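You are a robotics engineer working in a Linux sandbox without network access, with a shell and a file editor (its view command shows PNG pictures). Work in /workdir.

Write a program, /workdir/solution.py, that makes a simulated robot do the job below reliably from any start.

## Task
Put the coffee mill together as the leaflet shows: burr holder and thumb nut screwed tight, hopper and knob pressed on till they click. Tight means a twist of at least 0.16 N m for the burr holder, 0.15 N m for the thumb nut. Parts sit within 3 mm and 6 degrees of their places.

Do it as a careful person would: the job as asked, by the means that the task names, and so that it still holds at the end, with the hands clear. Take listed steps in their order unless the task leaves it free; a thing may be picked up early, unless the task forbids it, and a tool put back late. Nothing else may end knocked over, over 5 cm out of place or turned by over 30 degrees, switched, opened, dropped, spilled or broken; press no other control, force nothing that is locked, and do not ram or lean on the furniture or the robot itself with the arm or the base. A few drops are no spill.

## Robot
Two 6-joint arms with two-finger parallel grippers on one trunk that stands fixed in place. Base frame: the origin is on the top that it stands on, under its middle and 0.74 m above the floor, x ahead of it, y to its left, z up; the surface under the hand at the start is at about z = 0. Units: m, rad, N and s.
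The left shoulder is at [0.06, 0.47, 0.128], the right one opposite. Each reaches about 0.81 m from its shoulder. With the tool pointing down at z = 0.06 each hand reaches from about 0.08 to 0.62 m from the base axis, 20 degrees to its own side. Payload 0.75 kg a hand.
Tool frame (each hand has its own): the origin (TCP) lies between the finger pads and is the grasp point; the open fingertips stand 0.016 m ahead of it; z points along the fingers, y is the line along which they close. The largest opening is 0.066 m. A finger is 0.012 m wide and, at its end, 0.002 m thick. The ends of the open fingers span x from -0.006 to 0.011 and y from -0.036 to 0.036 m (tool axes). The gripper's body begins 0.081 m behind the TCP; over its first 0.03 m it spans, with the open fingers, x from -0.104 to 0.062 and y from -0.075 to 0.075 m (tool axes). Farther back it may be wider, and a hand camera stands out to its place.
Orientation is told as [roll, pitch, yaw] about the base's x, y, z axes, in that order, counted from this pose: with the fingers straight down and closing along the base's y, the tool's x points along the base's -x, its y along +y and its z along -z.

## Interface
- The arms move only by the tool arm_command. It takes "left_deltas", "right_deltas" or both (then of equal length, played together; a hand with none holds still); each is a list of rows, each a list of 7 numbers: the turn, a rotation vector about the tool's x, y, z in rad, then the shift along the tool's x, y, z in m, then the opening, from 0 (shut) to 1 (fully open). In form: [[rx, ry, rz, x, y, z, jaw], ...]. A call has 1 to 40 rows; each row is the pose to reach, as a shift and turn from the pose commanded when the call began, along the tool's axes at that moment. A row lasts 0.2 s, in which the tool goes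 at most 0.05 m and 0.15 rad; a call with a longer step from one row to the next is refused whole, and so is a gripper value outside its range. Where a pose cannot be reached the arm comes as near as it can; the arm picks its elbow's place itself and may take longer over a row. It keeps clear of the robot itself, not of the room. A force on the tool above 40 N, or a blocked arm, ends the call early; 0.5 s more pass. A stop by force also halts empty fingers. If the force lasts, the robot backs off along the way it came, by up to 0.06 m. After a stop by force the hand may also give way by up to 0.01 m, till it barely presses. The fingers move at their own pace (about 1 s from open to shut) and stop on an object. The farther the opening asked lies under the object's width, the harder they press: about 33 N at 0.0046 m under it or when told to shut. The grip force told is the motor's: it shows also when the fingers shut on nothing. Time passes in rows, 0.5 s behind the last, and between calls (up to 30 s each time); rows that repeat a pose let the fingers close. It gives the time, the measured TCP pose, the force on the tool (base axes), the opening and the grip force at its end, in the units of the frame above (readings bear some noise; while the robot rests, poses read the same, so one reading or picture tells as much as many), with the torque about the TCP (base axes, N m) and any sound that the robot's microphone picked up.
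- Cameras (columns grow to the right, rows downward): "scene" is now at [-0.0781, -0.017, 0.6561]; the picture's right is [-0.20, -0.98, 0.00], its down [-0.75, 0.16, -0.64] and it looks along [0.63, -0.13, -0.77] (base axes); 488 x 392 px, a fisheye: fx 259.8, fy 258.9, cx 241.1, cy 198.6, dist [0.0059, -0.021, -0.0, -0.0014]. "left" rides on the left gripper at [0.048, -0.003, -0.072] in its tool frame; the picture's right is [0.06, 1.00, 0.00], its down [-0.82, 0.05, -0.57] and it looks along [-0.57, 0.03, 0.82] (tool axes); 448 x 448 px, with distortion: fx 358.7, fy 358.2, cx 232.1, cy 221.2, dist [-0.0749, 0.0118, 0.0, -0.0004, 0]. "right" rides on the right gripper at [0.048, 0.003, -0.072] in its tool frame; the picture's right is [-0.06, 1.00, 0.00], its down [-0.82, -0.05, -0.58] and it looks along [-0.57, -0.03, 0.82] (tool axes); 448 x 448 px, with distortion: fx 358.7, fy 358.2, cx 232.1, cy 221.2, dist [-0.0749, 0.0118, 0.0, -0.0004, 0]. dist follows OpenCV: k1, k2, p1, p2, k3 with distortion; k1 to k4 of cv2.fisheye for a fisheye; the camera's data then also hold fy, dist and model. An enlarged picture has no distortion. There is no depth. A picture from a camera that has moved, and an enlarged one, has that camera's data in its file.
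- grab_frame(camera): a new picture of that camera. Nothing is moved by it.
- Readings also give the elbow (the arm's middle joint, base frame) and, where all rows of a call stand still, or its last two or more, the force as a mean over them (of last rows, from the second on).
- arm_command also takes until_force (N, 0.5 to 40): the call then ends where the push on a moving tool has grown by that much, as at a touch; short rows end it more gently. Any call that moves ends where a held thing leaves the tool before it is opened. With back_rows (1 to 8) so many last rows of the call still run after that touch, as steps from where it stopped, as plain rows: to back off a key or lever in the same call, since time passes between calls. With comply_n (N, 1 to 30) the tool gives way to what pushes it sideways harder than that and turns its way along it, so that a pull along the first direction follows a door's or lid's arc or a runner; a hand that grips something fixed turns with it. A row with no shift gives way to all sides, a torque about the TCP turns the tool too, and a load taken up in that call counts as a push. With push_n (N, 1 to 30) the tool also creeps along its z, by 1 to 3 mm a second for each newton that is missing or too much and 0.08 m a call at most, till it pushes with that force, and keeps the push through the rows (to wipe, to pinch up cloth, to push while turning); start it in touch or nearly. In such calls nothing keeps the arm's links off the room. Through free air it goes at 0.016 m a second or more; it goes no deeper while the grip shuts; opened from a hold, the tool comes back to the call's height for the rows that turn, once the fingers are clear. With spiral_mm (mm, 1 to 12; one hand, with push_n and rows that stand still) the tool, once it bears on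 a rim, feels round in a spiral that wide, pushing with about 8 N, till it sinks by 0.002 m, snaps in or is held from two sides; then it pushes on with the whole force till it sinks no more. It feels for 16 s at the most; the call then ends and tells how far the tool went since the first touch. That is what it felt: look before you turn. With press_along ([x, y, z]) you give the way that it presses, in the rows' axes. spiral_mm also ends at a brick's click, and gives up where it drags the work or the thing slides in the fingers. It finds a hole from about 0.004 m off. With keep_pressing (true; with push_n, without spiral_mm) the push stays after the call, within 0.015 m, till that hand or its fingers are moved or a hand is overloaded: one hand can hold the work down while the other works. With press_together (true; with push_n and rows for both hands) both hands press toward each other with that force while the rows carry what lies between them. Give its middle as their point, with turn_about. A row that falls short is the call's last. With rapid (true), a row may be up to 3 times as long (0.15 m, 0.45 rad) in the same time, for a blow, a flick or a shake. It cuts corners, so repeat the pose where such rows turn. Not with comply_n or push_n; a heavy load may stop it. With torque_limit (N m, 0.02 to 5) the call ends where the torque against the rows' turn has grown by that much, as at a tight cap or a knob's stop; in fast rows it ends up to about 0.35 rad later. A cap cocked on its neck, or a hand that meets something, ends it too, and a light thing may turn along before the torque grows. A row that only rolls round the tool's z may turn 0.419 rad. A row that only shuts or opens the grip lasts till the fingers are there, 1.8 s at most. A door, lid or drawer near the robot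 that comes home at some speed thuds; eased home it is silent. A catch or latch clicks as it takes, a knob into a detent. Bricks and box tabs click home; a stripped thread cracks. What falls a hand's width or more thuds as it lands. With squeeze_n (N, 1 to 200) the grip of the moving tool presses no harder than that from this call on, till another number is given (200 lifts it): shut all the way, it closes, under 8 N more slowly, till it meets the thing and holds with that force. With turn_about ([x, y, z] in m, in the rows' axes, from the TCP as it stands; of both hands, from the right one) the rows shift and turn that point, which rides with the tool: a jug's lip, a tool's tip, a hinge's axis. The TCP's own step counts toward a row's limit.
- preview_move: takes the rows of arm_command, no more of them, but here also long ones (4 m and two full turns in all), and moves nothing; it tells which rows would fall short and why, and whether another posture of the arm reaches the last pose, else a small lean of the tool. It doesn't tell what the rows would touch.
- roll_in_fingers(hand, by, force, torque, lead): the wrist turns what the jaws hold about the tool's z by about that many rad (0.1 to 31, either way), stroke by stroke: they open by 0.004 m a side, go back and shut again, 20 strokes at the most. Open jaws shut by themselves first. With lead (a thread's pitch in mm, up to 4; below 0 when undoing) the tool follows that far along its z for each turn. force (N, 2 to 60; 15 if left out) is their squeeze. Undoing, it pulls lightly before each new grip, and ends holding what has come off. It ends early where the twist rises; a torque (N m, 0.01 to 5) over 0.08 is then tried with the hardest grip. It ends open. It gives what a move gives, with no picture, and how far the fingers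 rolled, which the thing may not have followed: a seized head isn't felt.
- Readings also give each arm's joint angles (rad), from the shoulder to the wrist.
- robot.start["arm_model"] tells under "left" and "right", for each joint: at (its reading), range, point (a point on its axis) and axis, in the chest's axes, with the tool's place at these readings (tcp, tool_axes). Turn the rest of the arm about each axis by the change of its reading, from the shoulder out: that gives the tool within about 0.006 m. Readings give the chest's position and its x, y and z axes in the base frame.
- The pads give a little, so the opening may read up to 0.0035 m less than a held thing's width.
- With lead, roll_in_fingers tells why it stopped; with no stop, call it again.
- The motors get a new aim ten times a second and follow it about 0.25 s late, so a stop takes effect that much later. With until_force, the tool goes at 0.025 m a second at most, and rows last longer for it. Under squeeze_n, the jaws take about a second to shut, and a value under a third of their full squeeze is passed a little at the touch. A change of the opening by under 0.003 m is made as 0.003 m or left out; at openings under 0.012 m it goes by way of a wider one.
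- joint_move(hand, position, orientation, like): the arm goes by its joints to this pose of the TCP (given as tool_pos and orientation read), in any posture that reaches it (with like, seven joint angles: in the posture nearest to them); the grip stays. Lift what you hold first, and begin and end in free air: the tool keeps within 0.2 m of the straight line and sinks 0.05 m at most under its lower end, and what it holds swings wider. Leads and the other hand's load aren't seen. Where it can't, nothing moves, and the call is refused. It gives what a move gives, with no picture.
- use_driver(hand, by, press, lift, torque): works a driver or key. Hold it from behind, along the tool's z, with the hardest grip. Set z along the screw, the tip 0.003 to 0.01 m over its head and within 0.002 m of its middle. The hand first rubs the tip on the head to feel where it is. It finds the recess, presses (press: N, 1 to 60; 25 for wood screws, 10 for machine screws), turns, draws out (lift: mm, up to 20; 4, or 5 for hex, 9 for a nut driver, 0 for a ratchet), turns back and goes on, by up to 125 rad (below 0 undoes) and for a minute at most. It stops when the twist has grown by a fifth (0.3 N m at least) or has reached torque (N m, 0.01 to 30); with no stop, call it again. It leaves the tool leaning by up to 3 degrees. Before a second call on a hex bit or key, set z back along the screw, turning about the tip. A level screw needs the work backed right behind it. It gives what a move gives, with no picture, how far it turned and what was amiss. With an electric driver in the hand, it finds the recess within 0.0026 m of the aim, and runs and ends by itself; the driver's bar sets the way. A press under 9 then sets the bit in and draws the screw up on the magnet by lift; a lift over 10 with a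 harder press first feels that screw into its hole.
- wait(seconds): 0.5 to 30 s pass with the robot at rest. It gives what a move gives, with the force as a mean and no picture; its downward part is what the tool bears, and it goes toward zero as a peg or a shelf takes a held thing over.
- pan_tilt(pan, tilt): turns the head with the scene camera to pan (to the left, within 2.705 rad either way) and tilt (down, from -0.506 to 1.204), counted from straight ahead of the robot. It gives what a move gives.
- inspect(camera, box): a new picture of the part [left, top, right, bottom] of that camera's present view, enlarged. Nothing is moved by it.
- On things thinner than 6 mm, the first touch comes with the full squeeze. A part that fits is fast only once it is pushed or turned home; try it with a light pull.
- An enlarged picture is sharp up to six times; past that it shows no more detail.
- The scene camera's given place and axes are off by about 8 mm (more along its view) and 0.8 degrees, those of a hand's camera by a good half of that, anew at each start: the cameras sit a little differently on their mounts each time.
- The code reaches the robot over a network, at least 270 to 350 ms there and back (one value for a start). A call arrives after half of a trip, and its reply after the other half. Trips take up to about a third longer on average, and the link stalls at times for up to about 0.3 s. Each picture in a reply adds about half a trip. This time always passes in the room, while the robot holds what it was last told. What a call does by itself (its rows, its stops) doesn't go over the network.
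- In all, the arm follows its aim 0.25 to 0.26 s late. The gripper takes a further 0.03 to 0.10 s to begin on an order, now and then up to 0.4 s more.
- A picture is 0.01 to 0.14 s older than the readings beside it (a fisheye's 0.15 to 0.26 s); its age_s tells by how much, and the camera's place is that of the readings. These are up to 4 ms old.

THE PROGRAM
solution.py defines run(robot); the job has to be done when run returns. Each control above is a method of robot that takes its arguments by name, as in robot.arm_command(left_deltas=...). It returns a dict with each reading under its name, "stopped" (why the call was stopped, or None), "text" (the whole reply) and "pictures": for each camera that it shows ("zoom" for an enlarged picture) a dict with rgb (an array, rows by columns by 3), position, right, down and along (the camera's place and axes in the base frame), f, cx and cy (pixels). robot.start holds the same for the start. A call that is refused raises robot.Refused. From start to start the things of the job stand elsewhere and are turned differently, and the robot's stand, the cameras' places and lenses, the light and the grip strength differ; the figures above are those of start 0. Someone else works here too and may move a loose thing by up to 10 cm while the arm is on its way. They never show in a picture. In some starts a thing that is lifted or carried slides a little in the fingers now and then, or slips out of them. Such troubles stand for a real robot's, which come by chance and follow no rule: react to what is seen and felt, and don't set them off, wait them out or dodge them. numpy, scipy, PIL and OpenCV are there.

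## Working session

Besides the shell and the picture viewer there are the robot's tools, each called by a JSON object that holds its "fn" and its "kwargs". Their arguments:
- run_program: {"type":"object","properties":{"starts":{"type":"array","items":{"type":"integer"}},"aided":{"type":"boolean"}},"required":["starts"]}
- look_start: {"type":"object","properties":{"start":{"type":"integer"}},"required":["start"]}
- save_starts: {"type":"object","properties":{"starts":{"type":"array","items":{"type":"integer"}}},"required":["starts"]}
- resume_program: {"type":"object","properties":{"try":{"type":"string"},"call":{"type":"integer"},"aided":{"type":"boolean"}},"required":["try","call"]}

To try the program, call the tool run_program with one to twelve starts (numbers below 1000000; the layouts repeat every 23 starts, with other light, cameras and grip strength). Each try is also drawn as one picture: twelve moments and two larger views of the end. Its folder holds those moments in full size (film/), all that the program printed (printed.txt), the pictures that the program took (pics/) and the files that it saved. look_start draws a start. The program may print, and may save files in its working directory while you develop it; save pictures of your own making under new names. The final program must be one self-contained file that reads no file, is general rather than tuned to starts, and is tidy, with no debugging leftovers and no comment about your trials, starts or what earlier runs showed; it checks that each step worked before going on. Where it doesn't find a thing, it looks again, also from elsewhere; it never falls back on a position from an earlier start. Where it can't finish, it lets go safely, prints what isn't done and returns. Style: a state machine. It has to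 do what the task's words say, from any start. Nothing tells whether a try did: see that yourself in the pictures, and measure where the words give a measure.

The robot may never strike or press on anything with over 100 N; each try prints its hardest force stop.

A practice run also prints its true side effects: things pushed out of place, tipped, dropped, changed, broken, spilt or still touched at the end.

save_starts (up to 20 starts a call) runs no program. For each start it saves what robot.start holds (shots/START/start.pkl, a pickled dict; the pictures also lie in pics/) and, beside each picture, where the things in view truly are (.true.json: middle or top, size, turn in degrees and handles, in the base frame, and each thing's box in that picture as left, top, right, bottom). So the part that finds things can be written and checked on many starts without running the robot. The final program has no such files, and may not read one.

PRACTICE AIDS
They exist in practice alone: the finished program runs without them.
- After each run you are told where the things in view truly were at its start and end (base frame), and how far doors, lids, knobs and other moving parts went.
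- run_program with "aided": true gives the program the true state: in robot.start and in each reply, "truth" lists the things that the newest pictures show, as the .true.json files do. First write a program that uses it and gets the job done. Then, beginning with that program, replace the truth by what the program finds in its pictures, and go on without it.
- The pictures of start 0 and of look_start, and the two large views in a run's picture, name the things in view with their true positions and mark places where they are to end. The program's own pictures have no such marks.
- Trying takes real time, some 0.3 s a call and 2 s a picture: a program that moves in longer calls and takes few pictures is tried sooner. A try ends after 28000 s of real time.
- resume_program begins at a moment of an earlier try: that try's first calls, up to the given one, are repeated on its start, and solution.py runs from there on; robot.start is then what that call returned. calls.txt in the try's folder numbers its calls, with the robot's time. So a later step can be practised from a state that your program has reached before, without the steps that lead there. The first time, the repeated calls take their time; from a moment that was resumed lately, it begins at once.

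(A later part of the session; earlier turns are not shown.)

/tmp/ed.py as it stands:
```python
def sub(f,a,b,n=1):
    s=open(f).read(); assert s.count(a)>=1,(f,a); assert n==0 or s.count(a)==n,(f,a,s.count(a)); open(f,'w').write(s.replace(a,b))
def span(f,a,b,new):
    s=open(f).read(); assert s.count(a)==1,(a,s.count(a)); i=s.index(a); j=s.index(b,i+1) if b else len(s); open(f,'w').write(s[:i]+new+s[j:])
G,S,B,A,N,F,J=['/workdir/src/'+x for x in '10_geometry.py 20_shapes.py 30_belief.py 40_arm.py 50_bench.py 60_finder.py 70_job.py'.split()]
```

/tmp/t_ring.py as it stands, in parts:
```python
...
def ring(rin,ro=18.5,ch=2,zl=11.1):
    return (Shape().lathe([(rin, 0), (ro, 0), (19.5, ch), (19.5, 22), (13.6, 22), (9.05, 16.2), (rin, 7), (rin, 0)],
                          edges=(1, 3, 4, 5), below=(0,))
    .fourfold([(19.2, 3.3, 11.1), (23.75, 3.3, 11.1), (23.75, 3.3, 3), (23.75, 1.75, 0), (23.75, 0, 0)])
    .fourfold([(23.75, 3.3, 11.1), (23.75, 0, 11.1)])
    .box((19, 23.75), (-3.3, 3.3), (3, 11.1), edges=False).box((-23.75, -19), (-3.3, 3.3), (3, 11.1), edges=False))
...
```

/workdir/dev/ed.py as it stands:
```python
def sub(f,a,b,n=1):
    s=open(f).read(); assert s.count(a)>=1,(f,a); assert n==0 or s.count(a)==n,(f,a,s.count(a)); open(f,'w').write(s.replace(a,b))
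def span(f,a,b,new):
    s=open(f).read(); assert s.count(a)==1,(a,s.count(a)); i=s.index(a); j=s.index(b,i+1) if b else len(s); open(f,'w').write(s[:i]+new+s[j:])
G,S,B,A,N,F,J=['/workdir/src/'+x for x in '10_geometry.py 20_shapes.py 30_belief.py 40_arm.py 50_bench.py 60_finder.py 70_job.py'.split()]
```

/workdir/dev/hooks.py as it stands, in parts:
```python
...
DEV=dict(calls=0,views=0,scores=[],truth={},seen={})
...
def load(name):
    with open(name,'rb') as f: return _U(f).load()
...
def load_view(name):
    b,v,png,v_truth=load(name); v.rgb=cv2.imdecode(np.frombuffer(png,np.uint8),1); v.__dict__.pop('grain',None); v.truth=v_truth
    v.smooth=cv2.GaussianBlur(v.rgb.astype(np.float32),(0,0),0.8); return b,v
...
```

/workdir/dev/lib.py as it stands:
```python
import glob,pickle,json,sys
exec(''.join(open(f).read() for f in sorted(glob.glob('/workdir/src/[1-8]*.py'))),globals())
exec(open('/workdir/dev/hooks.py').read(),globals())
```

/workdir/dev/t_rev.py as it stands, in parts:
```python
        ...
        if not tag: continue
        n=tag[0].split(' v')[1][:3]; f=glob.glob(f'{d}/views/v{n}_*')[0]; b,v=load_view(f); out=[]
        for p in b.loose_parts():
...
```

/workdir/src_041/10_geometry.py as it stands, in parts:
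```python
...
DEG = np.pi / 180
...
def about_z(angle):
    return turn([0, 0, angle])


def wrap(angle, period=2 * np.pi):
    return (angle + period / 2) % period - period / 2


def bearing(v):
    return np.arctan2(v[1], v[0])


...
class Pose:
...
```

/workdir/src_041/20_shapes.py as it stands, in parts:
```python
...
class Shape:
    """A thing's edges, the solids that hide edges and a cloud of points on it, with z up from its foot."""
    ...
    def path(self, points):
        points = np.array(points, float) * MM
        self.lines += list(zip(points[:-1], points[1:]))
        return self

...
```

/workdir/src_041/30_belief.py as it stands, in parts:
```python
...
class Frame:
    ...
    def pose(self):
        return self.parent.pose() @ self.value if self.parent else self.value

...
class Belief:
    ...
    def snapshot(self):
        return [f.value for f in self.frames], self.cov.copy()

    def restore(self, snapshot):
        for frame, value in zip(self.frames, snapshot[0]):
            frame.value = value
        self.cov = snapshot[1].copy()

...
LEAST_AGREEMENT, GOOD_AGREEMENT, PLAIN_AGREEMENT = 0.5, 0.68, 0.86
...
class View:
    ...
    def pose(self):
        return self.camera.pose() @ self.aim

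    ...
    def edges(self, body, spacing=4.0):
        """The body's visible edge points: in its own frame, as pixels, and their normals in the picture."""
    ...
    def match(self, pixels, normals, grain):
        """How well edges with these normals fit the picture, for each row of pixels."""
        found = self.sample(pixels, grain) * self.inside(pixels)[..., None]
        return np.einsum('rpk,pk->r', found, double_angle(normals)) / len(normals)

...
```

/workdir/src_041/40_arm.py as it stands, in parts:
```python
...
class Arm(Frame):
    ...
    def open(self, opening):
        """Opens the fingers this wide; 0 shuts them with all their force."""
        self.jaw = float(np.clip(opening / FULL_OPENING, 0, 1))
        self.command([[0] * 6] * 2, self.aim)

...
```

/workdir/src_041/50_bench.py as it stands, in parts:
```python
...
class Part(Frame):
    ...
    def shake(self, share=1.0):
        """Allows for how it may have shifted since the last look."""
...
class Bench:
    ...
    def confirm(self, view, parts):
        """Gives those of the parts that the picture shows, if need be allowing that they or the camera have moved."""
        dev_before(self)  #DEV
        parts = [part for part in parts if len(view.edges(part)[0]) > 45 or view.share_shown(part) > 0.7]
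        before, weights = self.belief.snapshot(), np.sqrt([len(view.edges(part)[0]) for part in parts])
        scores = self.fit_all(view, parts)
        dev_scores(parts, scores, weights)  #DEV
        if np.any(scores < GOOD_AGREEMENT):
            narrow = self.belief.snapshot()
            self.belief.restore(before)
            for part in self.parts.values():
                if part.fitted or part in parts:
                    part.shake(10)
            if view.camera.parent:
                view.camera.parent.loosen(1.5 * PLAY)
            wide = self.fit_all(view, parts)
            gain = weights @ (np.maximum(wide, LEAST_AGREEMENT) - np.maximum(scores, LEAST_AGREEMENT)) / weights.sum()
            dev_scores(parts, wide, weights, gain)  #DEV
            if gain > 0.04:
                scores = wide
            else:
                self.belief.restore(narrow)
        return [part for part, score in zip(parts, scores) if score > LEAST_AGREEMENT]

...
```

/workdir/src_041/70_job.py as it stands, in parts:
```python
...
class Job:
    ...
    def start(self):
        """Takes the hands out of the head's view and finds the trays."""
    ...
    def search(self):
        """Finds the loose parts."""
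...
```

View /tmp/m.png

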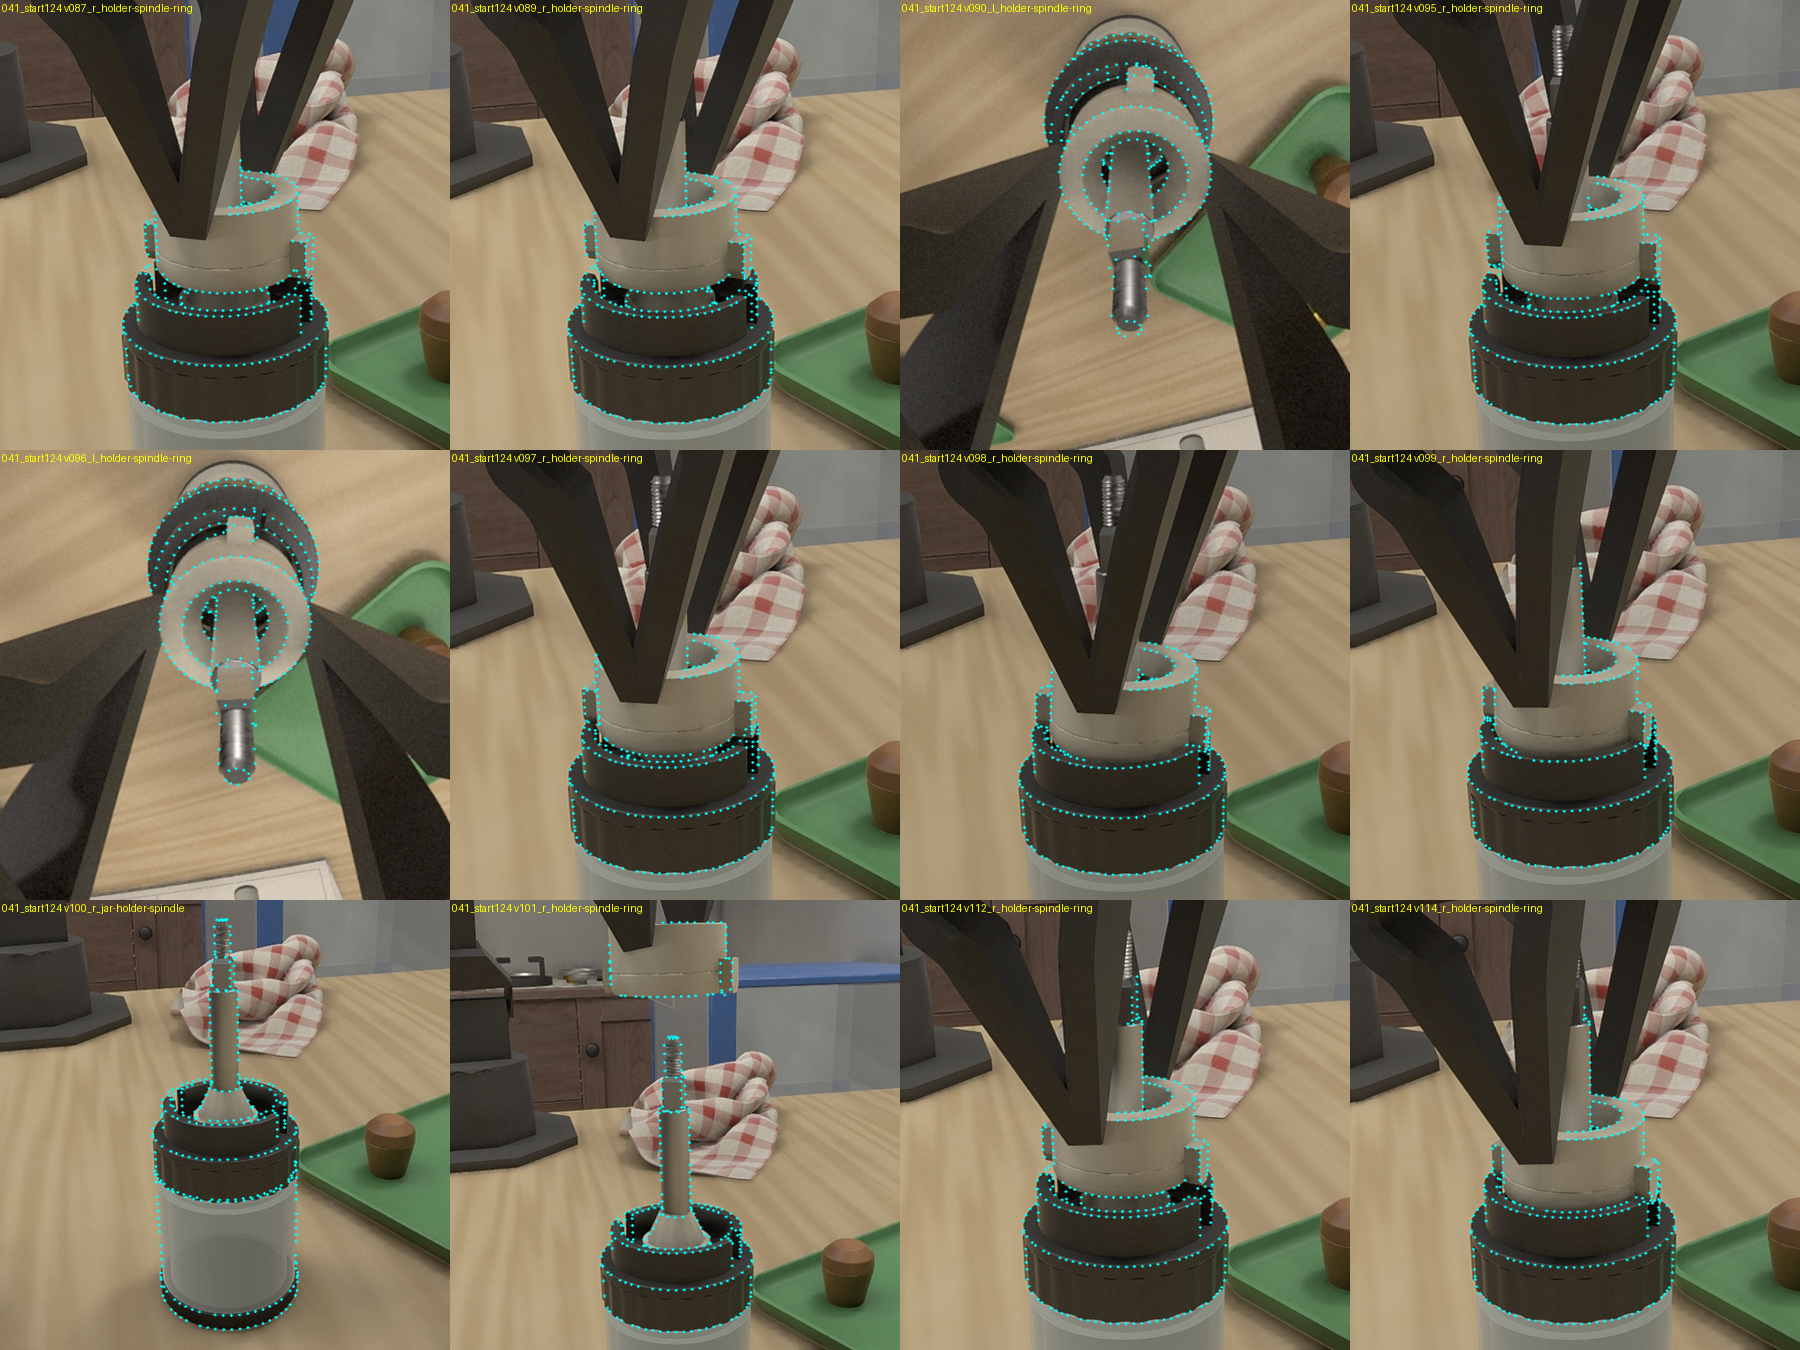

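```bash
cd /workdir; grep -n -B5 -A3 "has left the" runs/041_start129/log.txt runs/041_start128/log.txt | cut -c21-220; for s in 124 127 131; do grep -B3 -A12 "TROUBLE the .* is not under" runs/041_start$s/log.txt | grep -E "TROUBLE|finds|travel right" | cut -c1-160; done
```

```text
g.txt-85-[ 91  218.6] STATE INSERT holder left cpu 59
g.txt-86-[ 92  221.6] travel left 2 3.0 [162.0, 0.1, 120.5] lean [0.8, -0.2] yaw 179.7
g.txt-87-[ 94  228.8]     v042_r jar:0.91 holder:0.81
g.txt-88-[ 95  228.8]     v043_l jar:0.80 holder:0.66/495 | jar:0.00 holder:0.71 gain -0.05
g.txt-89-[ 96] stopped: stopped in row 5 (left hand): the held thing left the tool; the commanded pose is now the measured one heard: None
g.txt:90:[ 97  237.1] TROUBLE the holder has left the left hand
g.txt-91-[ 97  237.1] STATE RECOVER holder left cpu 63
g.txt-92-[100  240.7]     v044_r jar:0.71
g.txt-93-[100  240.7] STATE CHECK holder left cpu 63

g.txt-252-[282  753.5] width ring 0.0387 33.0
g.txt-253-[283  753.5]     v106_l ring:0.94
g.txt-254-[283  753.5] STATE INSERT ring left cpu 196
g.txt-255-[284  756.2] travel left 2 3.0 [160.8, 5.1, 203.3] lean [0.2, -0.4] yaw -128.6
g.txt-256-[285] stopped: stopped in row 4 (left hand): the held thing left the tool; the commanded pose is now the measured one heard: None
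g.txt:257:[286  759.8] TROUBLE the ring has left the left hand
g.txt-258-[286  759.8] STATE RECOVER ring left cpu 196
g.txt-259-[289  763.2]     v107_r jar:0.75 holder:0.54/253 spindle:0.74 | jar:0.77 holder:0.67 spindle:0.78 gain 0.06!
g.txt-260-[289  763.2] STATE CHECK ring left cpu 198

g.txt-385-[439 1075.9] width crank 0.0177 33.2
g.txt-386-[440 1075.9]     v168_r crank:0.98
g.txt-387-[440 1075.9] STATE INSERT crank right cpu 270
g.txt-388-[441 1078.7] travel right 1 0.7 [162.7, 3.0, 192.1] lean [0.2, 0.2] yaw 171.2
g.txt-389-[442] stopped: stopped in row 10 (right hand): the held thing left the tool; the commanded pose is now the measured one heard: None
g.txt:390:[443 1083.3] TROUBLE the crank has left the right hand
g.txt-391-[443 1083.3] STATE RECOVER crank right cpu 270
g.txt-392-[446 1086.5]     v169_l jar:0.73 holder:0.57/86 spindle:0.82 hopper:0.72 | jar:0.74 holder:0.00 spindle:0.69 hopper:0.80 gain -0.01
g.txt-393-[446 1086.5] STATE CHECK crank right cpu 273

g.txt-149-[175  384.9] miss grip left [-0.49  0.22 -0.48] [ 0.21  0.16 -0.16] F [0.0, 0.7, -0.7] T [-0.02, 0.0, 0.0]
g.txt-150-[176  386.5] width ring 0.0387 32.8
g.txt-151-[177  386.5]     v069_l ring:0.97
g.txt-152-[177  386.5] STATE INSERT ring left cpu 68
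g.txt-153-[178] stopped: stopped in row 6 (left hand): the held thing left the tool; the commanded pose is now the measured one heard: None
g.txt:154:[179  390.4] TROUBLE the ring has left the left hand
g.txt-155-[179  390.4] STATE RECOVER ring left cpu 68
g.txt-156-[182  393.7]     v070_r jar:0.74 holder:0.58/250 spindle:0.88 | jar:0.79 holder:0.72 spindle:0.90 gain 0.07!
g.txt-157-[182  393.7] STATE CHECK ring left cpu 69
[312  609.8] travel right 1 5.0 [355.5, -460.8, 110.3] lean [0.0, 0.0] yaw -176.7
[315  614.4] TROUBLE the hopper is not under the right hand
[319  625.2] travel right 1 5.0 [320.0, -300.0, 250.0] lean [0.0, 0.0] yaw -145.6
[322  629.4] finds hopper:0.96@338,-434/0 hopper:0.87@337,-433/0
[308  642.4] travel right 1 5.0 [304.5, -339.9, 86.3] lean [0.0, -0.0] yaw -100.3
[311  646.7] TROUBLE the crank is not under the right hand
[315  657.1] travel right 1 5.0 [320.0, -300.0, 250.0] lean [0.0, 0.0] yaw -145.6
[318  662.3] finds crank:0.76@348,-379/0 crank:0.76@348,-380/0
[280  589.8] travel right 2 5.0 [307.0, -231.9, 86.3] lean [-0.0, 0.0] yaw -110.3
[284  599.6] TROUBLE the crank is not under the right hand
[288  611.4] travel right 1 5.0 [320.0, -300.0, 250.0] lean [0.0, 0.0] yaw -145.6
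[291  615.9] finds crank:0.79@347,-264/0 crank:0.51@353,-347/0
```

```bash
cd /workdir; grep -h -E "tighten|stroke True" runs/04[01]*/log.txt | cut -c14-130 | awk '{print}' | head -130
```

```text
stroke True -0.03 0.06 F [-1.0, 3.9, 0.0] T [-0.12, -0.1, 0.02]
tighten True 0.092 F [0.1, 2.1, -0.2] T [-0.11, -0.05, 0.02]
stroke True -0.24 0.85 F [-0.8, 2.7, -0.2] T [-0.04, -0.06, -0.04]
tighten False 0.578 F [0.5, 0.6, -0.6] T [-0.04, 0.02, 0.18]
stroke True -0.41 0.08 F [-0.1, 1.8, 0.1] T [-0.08, -0.02, 0.0]
tighten True 0.384 F [-0.4, 3.2, -0.5] T [-0.12, -0.04, 0.06]
stroke True 0.52 4.02 F [-0.5, 2.1, -0.1] T [-0.1, -0.05, 0.0]
tighten True 0.042 F [-0.7, 3.0, -0.8] T [-0.14, -0.07, -0.01]
stroke True -0.5 0.6 F [0.7, -0.8, 0.2] T [-0.04, -0.05, 0.01]
tighten False 0.584 F [-0.1, 2.5, 0.0] T [0.0, 0.1, 0.22]
stroke True -0.74 0.16 F [-0.9, 3.0, 0.0] T [-0.16, -0.06, 0.01]
tighten True 0.218 F [-0.6, 3.6, 0.4] T [-0.09, -0.04, -0.01]
stroke True 0.83 5.15 F [-0.7, 2.8, 0.1] T [-0.09, -0.07, 0.04]
tighten True 0.05 F [-0.1, 3.0, -0.4] T [-0.13, -0.04, 0.0]
stroke True 0.0 0.82 F [-0.7, 2.7, 0.2] T [-0.1, -0.08, -0.01]
tighten True 0.55 F [-0.6, 2.5, 0.0] T [-0.06, -0.07, -0.01]
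stroke True 0.64 4.07 F [-0.5, -2.9, 0.3] T [0.12, -0.04, -0.03]
tighten True 0.038 F [-0.6, -2.6, -0.1] T [0.17, -0.05, 0.01]
stroke True -0.23 0.39 F [0.2, -0.5, 1.1] T [0.11, -0.06, 0.01]
tighten False 0.578 F [0.3, 3.4, 4.1] T [-0.08, -0.03, 0.24]
stroke True -0.39 0.04 F [0.5, -0.4, -0.1] T [0.11, -0.01, 0.03]
tighten True 0.072 F [0.6, 0.1, 0.0] T [0.12, -0.03, 0.02]
stroke True -0.12 0.32 F [1.4, -2.8, 0.4] T [0.16, 0.06, 0.02]
tighten True 0.044 F [2.1, -3.0, -0.7] T [0.14, 0.06, 0.0]
stroke True -0.15 0.42 F [-0.5, 2.6, 0.3] T [-0.13, -0.07, 0.03]
tighten False 0.583 F [1.3, -3.6, 2.7] T [0.07, 0.09, 0.15]
stroke True -0.29 0.25 F [-0.6, 3.7, -0.7] T [-0.15, -0.06, 0.01]
tighten True 0.038 F [-0.5, 1.1, -1.0] T [-0.12, -0.1, 0.03]
stroke True 0.66 3.72 F [-0.3, -2.1, 0.9] T [0.08, -0.04, 0.02]
tighten True 0.24 F [-0.5, -2.0, 0.6] T [0.08, -0.03, 0.03]
stroke True -0.53 0.17 F [1.1, 1.4, -0.3] T [-0.21, 0.06, -0.02]
tighten False 0.583 F [-1.0, 0.3, 0.9] T [-0.18, -0.04, 0.24]
stroke True -0.64 0.04 F [-0.2, -2.8, -3.2] T [-0.05, 0.03, 0.0]
tighten True 0.076 F [0.7, 2.3, 2.0] T [-0.15, 0.04, 0.05]
stroke True 0.58 3.7 F [-0.8, 3.5, -0.3] T [-0.08, -0.07, 0.0]
tighten True 0.036 F [-0.9, 1.6, 0.2] T [-0.13, -0.06, -0.04]
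stroke True -0.44 0.33 F [0.1, -2.2, 0.1] T [0.01, -0.03, 0.0]
tighten True 0.566 F [-1.3, 2.6, -0.4] T [-0.07, -0.04, 0.05]
stroke True 0.57 3.86 F [0.3, -1.4, -0.4] T [-0.07, -0.07, -0.03]
tighten True 0.021 F [0.4, -0.6, 0.4] T [-0.04, -0.02, 0.0]
stroke True -0.33 0.48 F [-0.1, -4.4, 2.0] T [0.12, -0.01, 0.0]
tighten True 0.375 F [0.5, -3.2, 1.4] T [0.09, -0.01, 0.09]
stroke True -0.08 0.05 F [-1.2, 3.2, -0.4] T [-0.11, -0.05, -0.01]
tighten True 0.014 F [-0.7, 3.1, 0.1] T [-0.11, -0.05, -0.02]
stroke True -0.44 0.4 F [-0.6, 1.7, -0.6] T [-0.05, -0.01, -0.01]
tighten True 0.546 F [-0.9, 1.5, 0.3] T [-0.07, -0.05, 0.03]
stroke True 0.56 3.81 F [-1.5, 2.8, -0.1] T [-0.12, -0.03, -0.01]
tighten True 0.046 F [-0.5, 0.6, -0.2] T [-0.05, -0.09, 0.01]
stroke True -0.34 0.71 F [0.0, 2.6, -0.3] T [-0.12, -0.03, -0.01]
tighten True 0.042 F [-1.0, 4.2, -0.1] T [-0.11, -0.06, 0.02]
stroke True 0.6 3.72 F [0.5, 1.7, 1.4] T [-0.23, 0.01, 0.0]
tighten True 0.107 F [-0.8, -3.2, -0.5] T [0.13, -0.03, 0.05]
stroke True -0.35 0.2 F [-1.1, -4.1, -3.4] T [0.13, 0.0, 0.02]
tighten False 0.584 F [-2.3, -3.3, -0.3] T [0.06, -0.03, 0.21]
stroke True -0.53 0.11 F [-1.1, -4.1, -1.0] T [0.08, 0.01, 0.01]
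tighten True 0.059 F [0.0, -4.5, -0.6] T [0.14, -0.01, 0.04]
stroke True 0.66 4.08 F [-1.4, 3.3, 0.4] T [-0.11, -0.05, 0.0]
tighten True 0.016 F [0.3, 1.9, 0.8] T [-0.12, -0.05, 0.03]
stroke True -1.01 0.73 F [-0.7, 3.9, 0.2] T [-0.1, -0.03, 0.0]
tighten False 0.58 F [1.5, 0.0, -0.5] T [-0.02, 0.1, 0.22]
stroke True -0.98 0.27 F [-1.2, 2.8, 0.7] T [-0.11, -0.09, 0.0]
tighten True 0.067 F [-1.4, 3.2, -2.1] T [-0.14, -0.07, 0.05]
stroke True 0.11 0.02 F [-0.9, 2.5, 0.2] T [-0.16, -0.03, -0.01]
tighten True 0.014 F [-1.5, 3.0, -0.4] T [-0.15, -0.08, -0.04]
stroke True -0.33 0.19 F [-1.4, 3.4, 1.6] T [-0.08, -0.05, -0.01]
tighten False 0.579 F [1.2, -3.8, 3.3] T [0.13, 0.13, 0.27]
stroke True -0.38 0.04 F [-0.1, 2.4, -0.4] T [-0.1, -0.02, 0.01]
tighten True 0.319 F [-1.4, 4.4, 0.0] T [-0.08, -0.07, 0.06]
stroke True 0.53 3.97 F [0.5, 0.7, 0.3] T [-0.15, -0.1, -0.01]
tighten True 0.049 F [-0.7, 1.8, -0.1] T [-0.13, -0.09, -0.02]
stroke True -0.75 0.27 F [-0.8, 2.3, -0.2] T [-0.12, -0.05, -0.01]
tighten True 0.562 F [-0.7, 2.5, 0.5] T [-0.09, -0.08, 0.01]
stroke True 0.62 5.25 F [-0.8, -2.3, 0.4] T [0.11, -0.02, 0.01]
tighten True 0.038 F [0.9, -3.2, 0.0] T [0.15, -0.02, -0.01]
stroke True -0.22 0.65 F [-1.5, 4.2, -2.4] T [-0.16, -0.08, -0.03]
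tighten False 0.583 F [0.7, 0.9, -0.9] T [-0.09, -0.07, 0.22]
stroke True -0.44 0.21 F [-1.2, 3.7, 0.2] T [-0.16, -0.07, 0.04]
tighten True 0.098 F [-1.4, 4.4, 0.4] T [-0.16, -0.05, 0.05]
stroke True 0.55 3.71 F [-0.7, -0.3, -0.1] T [-0.04, -0.06, 0.03]
tighten True 0.041 F [-1.6, 2.9, 0.0] T [-0.07, -0.05, 0.01]
stroke True -0.14 0.06 F [0.1, 2.7, -0.1] T [-0.07, -0.06, 0.02]
tighten False 0.585 F [1.8, -5.3, 4.0] T [0.07, 0.01, 0.24]
stroke True -0.35 0.22 F [0.3, 2.2, 0.3] T [-0.04, -0.04, 0.06]
tighten True 0.072 F [-1.2, 2.4, -0.1] T [-0.07, -0.08, 0.01]
stroke True 0.72 5.57 F [0.2, 0.0, 0.5] T [-0.07, -0.05, 0.01]
tighten True 0.044 F [-0.4, -1.1, -0.5] T [-0.02, -0.01, -0.01]
stroke True -0.19 0.28 F [-0.7, 0.5, 0.6] T [0.02, -0.02, -0.01]
tighten False 0.578 F [-0.6, -2.7, 3.0] T [0.09, 0.09, 0.24]
stroke True -0.47 0.04 F [0.5, -2.6, 0.7] T [0.11, -0.04, -0.04]
tighten True 0.424 F [-0.2, -2.1, -0.3] T [0.01, -0.02, 0.06]
stroke True 0.58 4.0 F [0.2, 0.6, 0.3] T [-0.09, -0.07, -0.03]
tighten True 0.04 F [-0.2, -1.0, 0.0] T [0.01, -0.02, -0.03]
stroke True -0.18 0.35 F [-0.8, 5.7, 0.1] T [-0.14, -0.09, 0.02]
tighten True 0.559 F [-1.3, 3.6, -1.3] T [-0.17, -0.05, 0.05]
stroke True 0.65 3.71 F [-1.0, 2.1, -0.4] T [-0.1, -0.05, -0.05]
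tighten True 0.054 F [-0.5, 2.3, 0.5] T [-0.08, -0.05, 0.03]
stroke True -0.32 0.84 F [-0.1, 3.9, 0.8] T [-0.04, -0.06, 0.06]
tighten True 0.057 F [-0.7, 3.1, -0.1] T [0.01, -0.04, 0.06]
stroke True 0.63 4.0 F [-0.6, 2.9, 0.0] T [-0.09, -0.06, -0.01]
tighten True 0.024 F [-0.6, -1.3, -0.8] T [-0.03, -0.06, 0.0]
stroke True -0.19 0.25 F [0.1, 4.3, -1.3] T [-0.21, -0.08, -0.05]
tighten True 0.581 F [1.5, -4.5, 0.8] T [0.16, 0.12, 0.28]
stroke True 0.55 4.13 F [-0.2, -1.0, 0.7] T [-0.03, -0.02, 0.01]
tighten True 0.021 F [-0.7, -2.0, 0.0] T [-0.09, -0.03, 0.01]
stroke True -0.46 0.47 F [-0.2, 1.1, -0.7] T [-0.07, -0.01, 0.0]
tighten True 0.441 F [-1.7, 1.2, -0.1] T [-0.03, -0.06, 0.02]
stroke True 0.53 3.88 F [-1.1, 2.5, 0.5] T [-0.13, -0.04, -0.02]
tighten True 0.046 F [-1.6, 2.5, -0.2] T [-0.11, -0.05, 0.03]
stroke True -0.52 0.48 F [-0.5, 4.0, -0.1] T [-0.09, -0.07, 0.02]
tighten False 0.58 F [0.2, 3.9, -0.4] T [-0.07, 0.05, 0.17]
stroke True -0.56 0.29 F [0.0, 2.6, -0.8] T [-0.11, -0.07, 0.02]
tighten True 0.111 F [-1.3, 1.7, -0.7] T [-0.07, -0.11, 0.02]
stroke True 0.52 4.19 F [-2.0, 2.7, 0.0] T [-0.12, -0.08, -0.03]
tighten True 0.044 F [-0.1, -1.1, -0.2] T [-0.05, -0.04, -0.01]
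stroke True -0.13 0.76 F [-0.7, 3.6, -0.1] T [-0.06, -0.1, 0.04]
tighten False 0.582 F [0.7, -4.7, 5.0] T [0.12, 0.07, 0.22]
stroke True -0.26 0.32 F [1.7, -1.2, -0.1] T [0.01, -0.05, -0.03]
tighten True 0.08 F [0.7, -1.7, -0.7] T [0.03, -0.05, 0.03]
```

```bash
cd /workdir; cat > /tmp/e.py <<'E'
exec(open('/workdir/dev/ed.py').read())
span(N,"        if np.any(scores < GOOD_AGREEMENT):","            if view.camera.parent:","""        doubted = [part for part, score in zip(parts, scores) if score < GOOD_AGREEMENT]
        if doubted:
            narrow = self.belief.snapshot()
            self.belief.restore(before)
            for part in self.parts.values():
                if part.fitted or part in parts:
                    part.shake(np.array([10] * 5 + [10 * (part in doubted)]))
""")
E
python3 /tmp/e.py
cat > dev/t_wide.py <<'E'
"""replay the views in which the wide fit was tried; compare with the log"""
exec(open('/workdir/dev/lib.py').read())
import re
n=0
for d in sorted(glob.glob('/workdir/runs/'+sys.argv[1]+'*')):
    for line in open(d+'/log.txt'):
        m=re.search(r' v(\d+)_[lr] (.*\|.*gain \S+)',line)
        if not m or '!' not in line or 'spin(' in line: continue
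        f=glob.glob(f'{d}/views/v{m[1]}_*')[0]; b,v=load_view(f)
        names=os.path.basename(f)[:-4].split('_')[2].split('-')
        if v.before is None or len(names)>5: continue
        ps_=[b.parts[k] for k in names if b.parts[k].shape]
        old={p.name:p.pose() for p in ps_}; b.belief.restore(v.before); pre={p.name:p.pose() for p in ps_}; DEV['scores'].clear()
        seen=b.confirm(v,ps_)
        dy=lambda a,c:round(np.degrees(wrap(a.yaw-c.yaw)),1)
        txt=' '.join(f"{p.name} old{dy(old[p.name],pre[p.name])} new{dy(p.pose(),pre[p.name])}" for p in ps_ if p.spec.period and max(abs(dy(old[p.name],pre[p.name])),abs(dy(p.pose(),pre[p.name])))>2.5 and p.name!='spindle')
        lost=[k for k,s in re.findall(r'(\w+):(\d\.\d+)',m[2].split('|')[1]) if float(s)>0.5 and b.parts[k] not in seen]
        n+=1
        if txt or lost: print(d[-3:],m[1],m[2],'\n       ->',' '.join(DEV['scores']),'  ',txt,'LOST' if lost else '',lost or '')
print(n)
E
time python3 dev/t_wide.py 041
```

```text
111 045 jar:0.00/259 holder:0.63/299 | jar:0.89 holder:0.77 gain 0.26! 
       -> jar:0.00/259 holder:0.63/299 | jar:0.89 holder:0.77 gain 0.26!    holder old7.7 new7.7  
111 123 holder:0.64/117 spindle:0.81 hopper:0.91 | holder:0.75 spindle:0.78 hopper:0.95 gain 0.04! 
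       -> holder:0.64/117 spindle:0.81 hopper:0.91 | holder:0.73 spindle:0.80 hopper:0.97 gain 0.05!    holder old6.8 new0.6  
111 126 holder:0.00/126 spindle:0.55/95 hopper:0.75 | holder:0.71 spindle:0.72 hopper:0.78 gain 0.11! 
       -> holder:0.00/126 spindle:0.55/95 hopper:0.75 | holder:0.71 spindle:0.73 hopper:0.79 gain 0.12!    holder old-2.8 new-2.2  
122 046 jar:0.89 holder:0.63/292 | jar:0.94 holder:0.73 gain 0.08! 
       -> jar:0.89 holder:0.63/292 | jar:0.95 holder:0.72 gain 0.07!    holder old0.9 new-3.1  
123 044 jar:0.74 holder:0.65/281 | jar:0.78 holder:0.72 gain 0.05! 
       -> jar:0.74 holder:0.65/281 | jar:0.76 holder:0.70 gain 0.04    holder old10.0 new0.0  
123 114 holder:0.68/127 spindle:0.00/78 hopper:0.77 | holder:0.58 spindle:0.60 hopper:0.95 gain 0.07! 
       -> holder:0.68/127 spindle:0.00/78 hopper:0.77 | holder:0.60 spindle:0.68 hopper:0.92 gain 0.09!    holder old9.7 new4.6  
124 089 holder:0.79 ring:0.67/151 | holder:0.79 ring:0.80 gain 0.05! 
       -> holder:0.79 ring:0.67/151 | holder:0.78 ring:0.79 gain 0.04!    holder old8.7 new0.1 ring old1.0 new-13.6  
124 098 holder:0.83 ring:0.00/126 | holder:0.84 ring:0.88 gain 0.16! 
       -> holder:0.83 ring:0.00/126 | holder:0.83 ring:0.90 gain 0.16!    holder old-6.5 new0.1  
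124 101 holder:0.00/263 spindle:0.83 ring:0.96 | holder:0.86 spindle:0.81 ring:0.90 gain 0.13! 
       -> holder:0.00/263 spindle:0.83 ring:0.96 | holder:0.87 spindle:0.78 ring:0.96 gain 0.14!    ring old-14.1 new0.2  
124 103 holder:0.85 spindle:0.82 ring:0.66/134 | holder:0.87 spindle:0.80 ring:0.85 gain 0.06! 
       -> holder:0.85 spindle:0.82 ring:0.66/134 | holder:0.87 spindle:0.79 ring:0.85 gain 0.06!    ring old4.3 new4.3  
125 167 hopper:0.85 crank:0.61/109 | hopper:0.95 crank:0.72 gain 0.11! 
       -> hopper:0.85 crank:0.61/109 | hopper:0.90 crank:0.72 gain 0.08!    crank old-6.2 new-6.0  
126 042 jar:0.85 holder:0.56/281 | jar:0.86 holder:0.70 gain 0.08! 
       -> jar:0.85 holder:0.56/281 | jar:0.86 holder:0.67 gain 0.06!    holder old6.6 new-1.0  
126 044 jar:0.77 holder:0.67/278 | jar:0.84 holder:0.72 gain 0.06! 
       -> jar:0.77 holder:0.67/278 | jar:0.86 holder:0.74 gain 0.08!    holder old-10.5 new8.6  
126 047 jar:0.00/258 holder:0.73 | jar:0.86 holder:0.77 gain 0.19! 
       -> jar:0.00/258 holder:0.73 | jar:0.85 holder:0.74 gain 0.17!    holder old-11.2 new0.0  
126 162 hopper:0.94 crank:0.56/212 nut:0.84 | hopper:0.94 crank:0.90 nut:0.88 gain 0.14! 
       -> hopper:0.94 crank:0.56/212 nut:0.84 | hopper:0.91 crank:0.91 nut:0.87 gain 0.13!    crank old-2.6 new-2.6  
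127 066 holder:0.72 spindle:0.66/135 | holder:0.79 spindle:0.78 gain 0.09! 
       -> holder:0.72 spindle:0.66/135 | holder:0.78 spindle:0.78 gain 0.09!    holder old5.3 new-0.1  
127 103 holder:0.66/111 spindle:0.00/41 hopper:0.83 | holder:0.72 spindle:0.00 hopper:0.93 gain 0.07! 
       -> holder:0.66/111 spindle:0.00/41 hopper:0.83 | holder:0.71 spindle:0.00 hopper:0.93 gain 0.07!    holder old-3.2 new0.1  
127 119 holder:0.66/135 spindle:0.77 hopper:0.95 | holder:0.74 spindle:0.80 hopper:0.97 gain 0.04! 
       -> holder:0.66/135 spindle:0.77 hopper:0.95 | holder:0.68 spindle:0.80 hopper:0.91 gain -0.01    holder old7.3 new0.1  
127 174 hopper:0.89 crank:0.00/211 nut:0.93 | hopper:0.96 crank:0.78 nut:0.98 gain 0.14! 
       -> hopper:0.89 crank:0.00/211 nut:0.93 | hopper:0.95 crank:0.80 nut:0.98 gain 0.15!    crank old-5.2 new-5.2  
127 195 hopper:0.91 crank:0.51/123 | hopper:0.94 crank:0.82 gain 0.20! 
       -> hopper:0.91 crank:0.51/123 | hopper:0.92 crank:0.81 gain 0.18!    crank old-2.8 new-2.9  
128 043 jar:0.52/257 holder:0.76 | jar:0.93 holder:0.73 gain 0.18! 
       -> jar:0.52/257 holder:0.76 | jar:0.93 holder:0.73 gain 0.18!    holder old11.9 new0.1  
128 173 hopper:0.98 crank:0.00/120 | hopper:0.97 crank:0.76 gain 0.14! 
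       -> hopper:0.98 crank:0.00/120 | hopper:1.00 crank:0.76 gain 0.16!    crank old-6.6 new-6.5  
129 147 holder:0.67/254 hopper:0.74 | holder:0.73 hopper:0.79 gain 0.05! 
       -> holder:0.67/254 hopper:0.74 | holder:0.75 hopper:0.79 gain 0.06!    holder old-3.5 new-2.4  
130 163 hopper:0.96 crank:0.66/117 | hopper:0.93 crank:0.80 gain 0.07! 
       -> hopper:0.96 crank:0.66/117 | hopper:0.99 crank:0.77 gain 0.07!    crank old-4.9 new-4.7  
131 043 jar:0.79 holder:0.67/275 | jar:0.82 holder:0.72 gain 0.04! 
       -> jar:0.79 holder:0.67/275 | jar:0.82 holder:0.73 gain 0.04!    holder old9.9 new9.9  
132 165 hopper:0.93 crank:0.60/102 | hopper:0.99 crank:0.72 gain 0.09! 
       -> hopper:0.93 crank:0.60/102 | hopper:0.97 crank:0.76 gain 0.10!    crank old-6.5 new-6.5  
182
real	8m24.451s
user	12m6.135s
sys	0m0.418s
```

```bash
cd /workdir; cat > /tmp/a.py <<'E'
exec(open('/workdir/dev/lib.py').read())
T={111:-55,122:-100,123:-54,124:139,125:-30,126:-64,127:-60,128:-33,129:-142,130:-61,131:-52,132:-74}
for s,t in T.items():
    out=[]
    for f in sorted(glob.glob(f'/workdir/runs/041_start{s}/views/v*')):
        b=load(f)[0]; h=b.parts['holder']
        if b.parts['ring'].fitted: break
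        if h.fitted:
            out.append(('R' if b.parts['ring'].parent else '')+f"{np.degrees(wrap(h.pose().yaw-t*DEG,np.pi)):.0f}")
    print(s,' '.join(out))
E
python3 /tmp/a.py
```

```text
111 -7 -7 -7 -7 -7 -7 -7 -7 -7 -7 -7 -7 -7 -7 -7 -7 -7 -7 R-7 R-7 R-7 R-7 R-7 R-7 R-7 R-7 R-7 R-7 R-6 R-6 R-6 R-6 R-6 R-6 R-7 R-7 R-7 R-7 R-7
122 -8 -8 -8 -8 -8 -8 -8 -8 -8 -8 -8 -8 -8 -8 -8 -8 -8 -8 -8 -8 -8 R-8 R-7 R-7 R-7 R-7 R-7 R-7 R-7 R-7 R-7 R-7 R-7 R-7 R-7 R-7
123 -9 -9 -9 -9 -9 -9 -9 -9 -9 -9 -9 -9 -9 -9 -9 -11 -11 -11 -11 R-11 R-9 R-9 R-9 R-9 R-9 R-9 R-10 R-9 R-9 R-9 R-9 R-9
124 3 3 3 3 3 3 2 3 3 3 3 3 3 3 3 3 3 3 3 R3 R3 R3 R3 R3 R3 R3 R3 R3 R3 R3 R3 R12 R12 R11 R11 R11 R11 R11 R11 R11 R5 R3 R3 R2 R2 R2 R2 R2 R2 R2 R2 R2 R2 R2 R2 R2 R2 R2 R2 R3 R3
125 -8 -8 -8 -8 -8 -8 -9 -8 -9 -9 -9 -9 -9 -9 -9 -9 -9 -9 R-9 R-8 R-8 R-8 R-8 R-8 R-7 R-9 R-8 R-8 R-8 R-7 R-8 R-7 R-7
126 -1 -1 -1 -1 -1 -1 -1 -1 -1 -1 -1 -1 -1 -1 -1 -1 -1 -1 R-1 R-1 R-1 R-1 R-1 R-1 R-1 R-1 R-1 R-1 R-1 R-1 R-1 R-1 R-1 R-1 R-1 R-1 R-1 R-1 R-1
127 -1 -1 -1 -1 -1 5 4 4 4 4 4 4 4 4 4 4 4 4 4 4 4 R4 R4 R4 R5 R5 R5 R5 R5 R5 R5 R5 R4 R4
128 -7 -7 -7 -7 -8 -8 -8 -8 -8 -8 -8 -8 -8 -8 -8 -8 -8 R-8 -7 -7 -7 -7 -7 -7 R-7 R-7 R-7 R-7 R-7 R-7 R-7 R-7 R-7 R-8 R-7 R-7 R-7 R-7 R-7 R-7 R-7 R-7 R-7
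129 -1 -1 -1 -1 -1 -1 -1 -1 -1 -1 -1 -1 -1 -2 -2 -2 -2 -2 R-2 -1 -1 -1 -1 -1 -1 R-1 R-1 R-0 R-1 R-1 R-1 R-1 R-1 R-1 R-1 R-1 R-1 R-1 R-1 R-1
130 -1 -1 -1 -1 -1 -1 -0 -1 -0 -0 -0 -0 -0 -0 -1 -1 -1 -1 R-1 R-1 R-1 R-1 R-1 R-1 R-1 R-1 R-1 R-1 R-1 R-0 R-0
131 -4 -4 -4 -4 -4 -4 -4 -4 -4 -4 -4 -4 -4 -4 -4 -4 -4 R-4 R-3 R-3 R-3 R-3 R-3 R-3 R-3 R-3 R-3 R-3 R-3 R-3 R-3 R-3 R-3 R-3
132 1 1 1 1 1 1 1 1 1 1 1 1 1 1 1 1 1 1 1 1 1 R1 R1 R1 R1 R1 R1 R1 R1 R1 R1 R1 R1 R1 R1 R2 R2 R2
```

```bash
cd /workdir; cat > /tmp/a.py <<'E'
exec(open('/workdir/dev/lib.py').read())
for d in sorted(glob.glob('/workdir/runs/04[01]*')):
    fs=[f for f in sorted(glob.glob(d+'/views/v*')) if f.endswith('_holder-spindle-ring.pkl')][:2]
    out=[]
    for f in fs:
        b,v=load_view(f); h=b.parts['holder']; start=h.value; sc=[]
        for a in np.arange(-90,90,2):
            h.value=start@Pose(about_z(a*DEG)); _,px,nm=v.edges(h,3.0); sc.append(v.match(px[None],nm,v.grain)[0])
        sc=np.array(sc); k=sc.argmax(); far=np.abs(np.arange(90)-k)>2
        out.append(f"{v.camera.name[0]}: peak {2*k-90:4d} margin {sc[k]-sc[far].max():.3f} over-now {sc[k]-sc[43:48].max():.3f}")
    print(d[-3:],' | '.join(out))
E
python3 /tmp/a.py
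```

```text
110 r: peak   84 margin 0.003 over-now 0.003 | l: peak  -22 margin 0.000 over-now 0.002
111 
112 r: peak   58 margin 0.001 over-now 0.001 | l: peak   -2 margin 0.005 over-now 0.000
113 r: peak   24 margin 0.007 over-now 0.009 | l: peak    0 margin 0.010 over-now 0.000
114 r: peak  -50 margin 0.002 over-now 0.002 | l: peak    0 margin 0.007 over-now 0.000
115 r: peak  -70 margin 0.003 over-now 0.014 | l: peak    2 margin 0.003 over-now 0.000
116 r: peak  -24 margin 0.003 over-now 0.009 | l: peak   -2 margin 0.005 over-now 0.000
117 r: peak   22 margin 0.008 over-now 0.008 | l: peak   46 margin 0.008 over-now 0.012
118 r: peak   22 margin 0.004 over-now 0.008 | l: peak   56 margin 0.000 over-now 0.000
119 r: peak   22 margin 0.008 over-now 0.011 | l: peak  -16 margin 0.000 over-now 0.001
120 r: peak   20 margin 0.007 over-now 0.007 | l: peak    0 margin 0.005 over-now 0.000
121 r: peak  -60 margin 0.004 over-now 0.007 | l: peak   -2 margin 0.007 over-now 0.000
111 r: peak   22 margin 0.010 over-now 0.014 | l: peak   -2 margin 0.001 over-now 0.000
122 r: peak    0 margin 0.007 over-now 0.000 | l: peak    0 margin 0.008 over-now 0.000
123 r: peak   24 margin 0.000 over-now 0.016 | l: peak   -2 margin 0.007 over-now 0.000
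124 r: peak   24 margin 0.006 over-now 0.014 | l: peak    0 margin 0.002 over-now 0.000
125 r: peak   20 margin 0.008 over-now 0.015 | l: peak    0 margin 0.003 over-now 0.000
126 r: peak   20 margin 0.005 over-now 0.015 | l: peak   -2 margin 0.002 over-now 0.000
127 r: peak   18 margin 0.003 over-now 0.016 | l: peak   -6 margin 0.008 over-now 0.005
128 r: peak   22 margin 0.011 over-now 0.011 | l: peak  -78 margin 0.000 over-now 0.001
129 r: peak  -22 margin 0.002 over-now 0.014 | l: peak    0 margin 0.014 over-now 0.000
130 r: peak   20 margin 0.007 over-now 0.018 | l: peak   -2 margin 0.000 over-now 0.000
131 r: peak   22 margin 0.009 over-now 0.011 | l: peak   -2 margin 0.004 over-now 0.000
132 r: peak   58 margin 0.002 over-now 0.005 | l: peak   -6 margin 0.001 over-now 0.003
```

```bash
cd /workdir; cat > /tmp/a.py <<'E'
exec(open('/workdir/dev/lib.py').read())
import re
def circ(r,z,step,ph):
    a = ph+np.linspace(0, 2 * np.pi, max(10, int(2 * np.pi * r / step)), endpoint=False)
    return np.c_[r * np.cos(a), r * np.sin(a), z + 0 * a], np.c_[-np.sin(a), np.cos(a), 0 * a]
oc,oo=circle,Shape.outline
def outl(self,eye,step):
    global circle
    circle=lambda r,z,s:circ(r,z,s,bearing(eye))
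    try: return oo(self,eye,step)
    finally: circle=oc
for d in sorted(glob.glob('/workdir/runs/04[01]*')):
    L=open(d+'/log.txt').read().splitlines(); out=[]
    for key in ('SEATING holder True','SEATING spindle'):
        i=[k for k,l in enumerate(L) if key in l]
        if not i: continue
        n=re.search(r' v(\d+)_',L[i[-1]-1])[1]; b,v=load_view(glob.glob(f'{d}/views/v{n}_*')[0]); h=b.parts['holder']; start=h.value
        for Shape.outline in (oo,outl):
            sc=[]
            for a in np.arange(-90,90,2):
                h.value=start@Pose(about_z(a*DEG)); _,px,nm=v.edges(h,3.0); sc.append(v.match(px[None],nm,v.grain)[0])
            sc=np.array(sc); k=sc.argmax(); far=np.abs(np.arange(90)-k)>2
            out.append(f"{2*k-90:4d} m{1000*(sc[k]-sc[far].max()):3.0f}")
    print(d[-3:],' | '.join(out))
E
python3 /tmp/a.py; grep -n -B2 "SEATING holder True\|SEATING spindle" runs/041_start124/log.txt | cut -c1-200
```

```text
110    0 m 46 |    0 m 44 |    0 m  1 |    2 m  8
111 
112    0 m 24 |    0 m 26 |    0 m 20 |    0 m 21
113    0 m 34 |    0 m 35 |    0 m  7 |    0 m  6
114    0 m 24 |    0 m 25 |    2 m  9 |    2 m  8
115    0 m 45 |    0 m 45 |    0 m  9 |    0 m 11
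116    0 m 33 |    0 m 32 |   -2 m  6 |   -2 m  6
117    0 m 29 |    0 m 29 |   18 m  0 |    0 m  4
118    0 m 25 |    0 m 26 |   -2 m  7 |    0 m  6
119    0 m 43 |    0 m 45 |    0 m 24 |    0 m 19
120    0 m 33 |    0 m 30 |    0 m  5 |    0 m  4
121   22 m 35 |   22 m 38 |    2 m 17 |    2 m  9
111    0 m 33 |    0 m 33 |   -2 m 12 |    0 m 16
122    0 m 42 |    0 m 41 |    2 m  2 |    2 m  8
123    0 m 31 |    0 m 33 |    2 m  7 |    2 m  8
124    0 m 38 |    0 m 35 |    0 m  7 |   -2 m  2
125    0 m 25 |    0 m 25 |    0 m  4 |    0 m  8
126    0 m 36 |    0 m 40 |    0 m 14 |    0 m  8
127    0 m 34 |    0 m 29 |   -6 m  6 |   -6 m  2
128   -2 m 23 |   -2 m 22 |   -2 m  1 |   46 m  3
129    0 m 32 |    0 m 34 |    2 m  9 |    2 m 10
130    0 m 26 |    0 m 28 |    0 m  3 |    0 m  3
131  -20 m 25 |  -20 m 22 |    0 m 12 |    0 m 11
132    0 m 25 |    0 m 28 |    0 m  8 |    0 m 10
117-[148  333.0]     v056_l jar:0.77 holder:0.77
118-[149  333.0]     v057_r jar:0.71 holder:0.71
119:[150  333.0] SEATING holder True [-0.5, 0.1, 59.0] lean [-0.4, 0.2] yaw 25.9
--
149-[189  405.5]     v072_l holder:0.82 spindle:0.81
150-[190  405.5]     v073_r holder:0.79 spindle:0.61/150 | holder:0.76 spindle:0.80 gain 0.05!
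151:[191  405.5] SEATING spindle False [-0.4, 0.1, 19.4] lean [-0.2, -0.2] yaw 15.6
```

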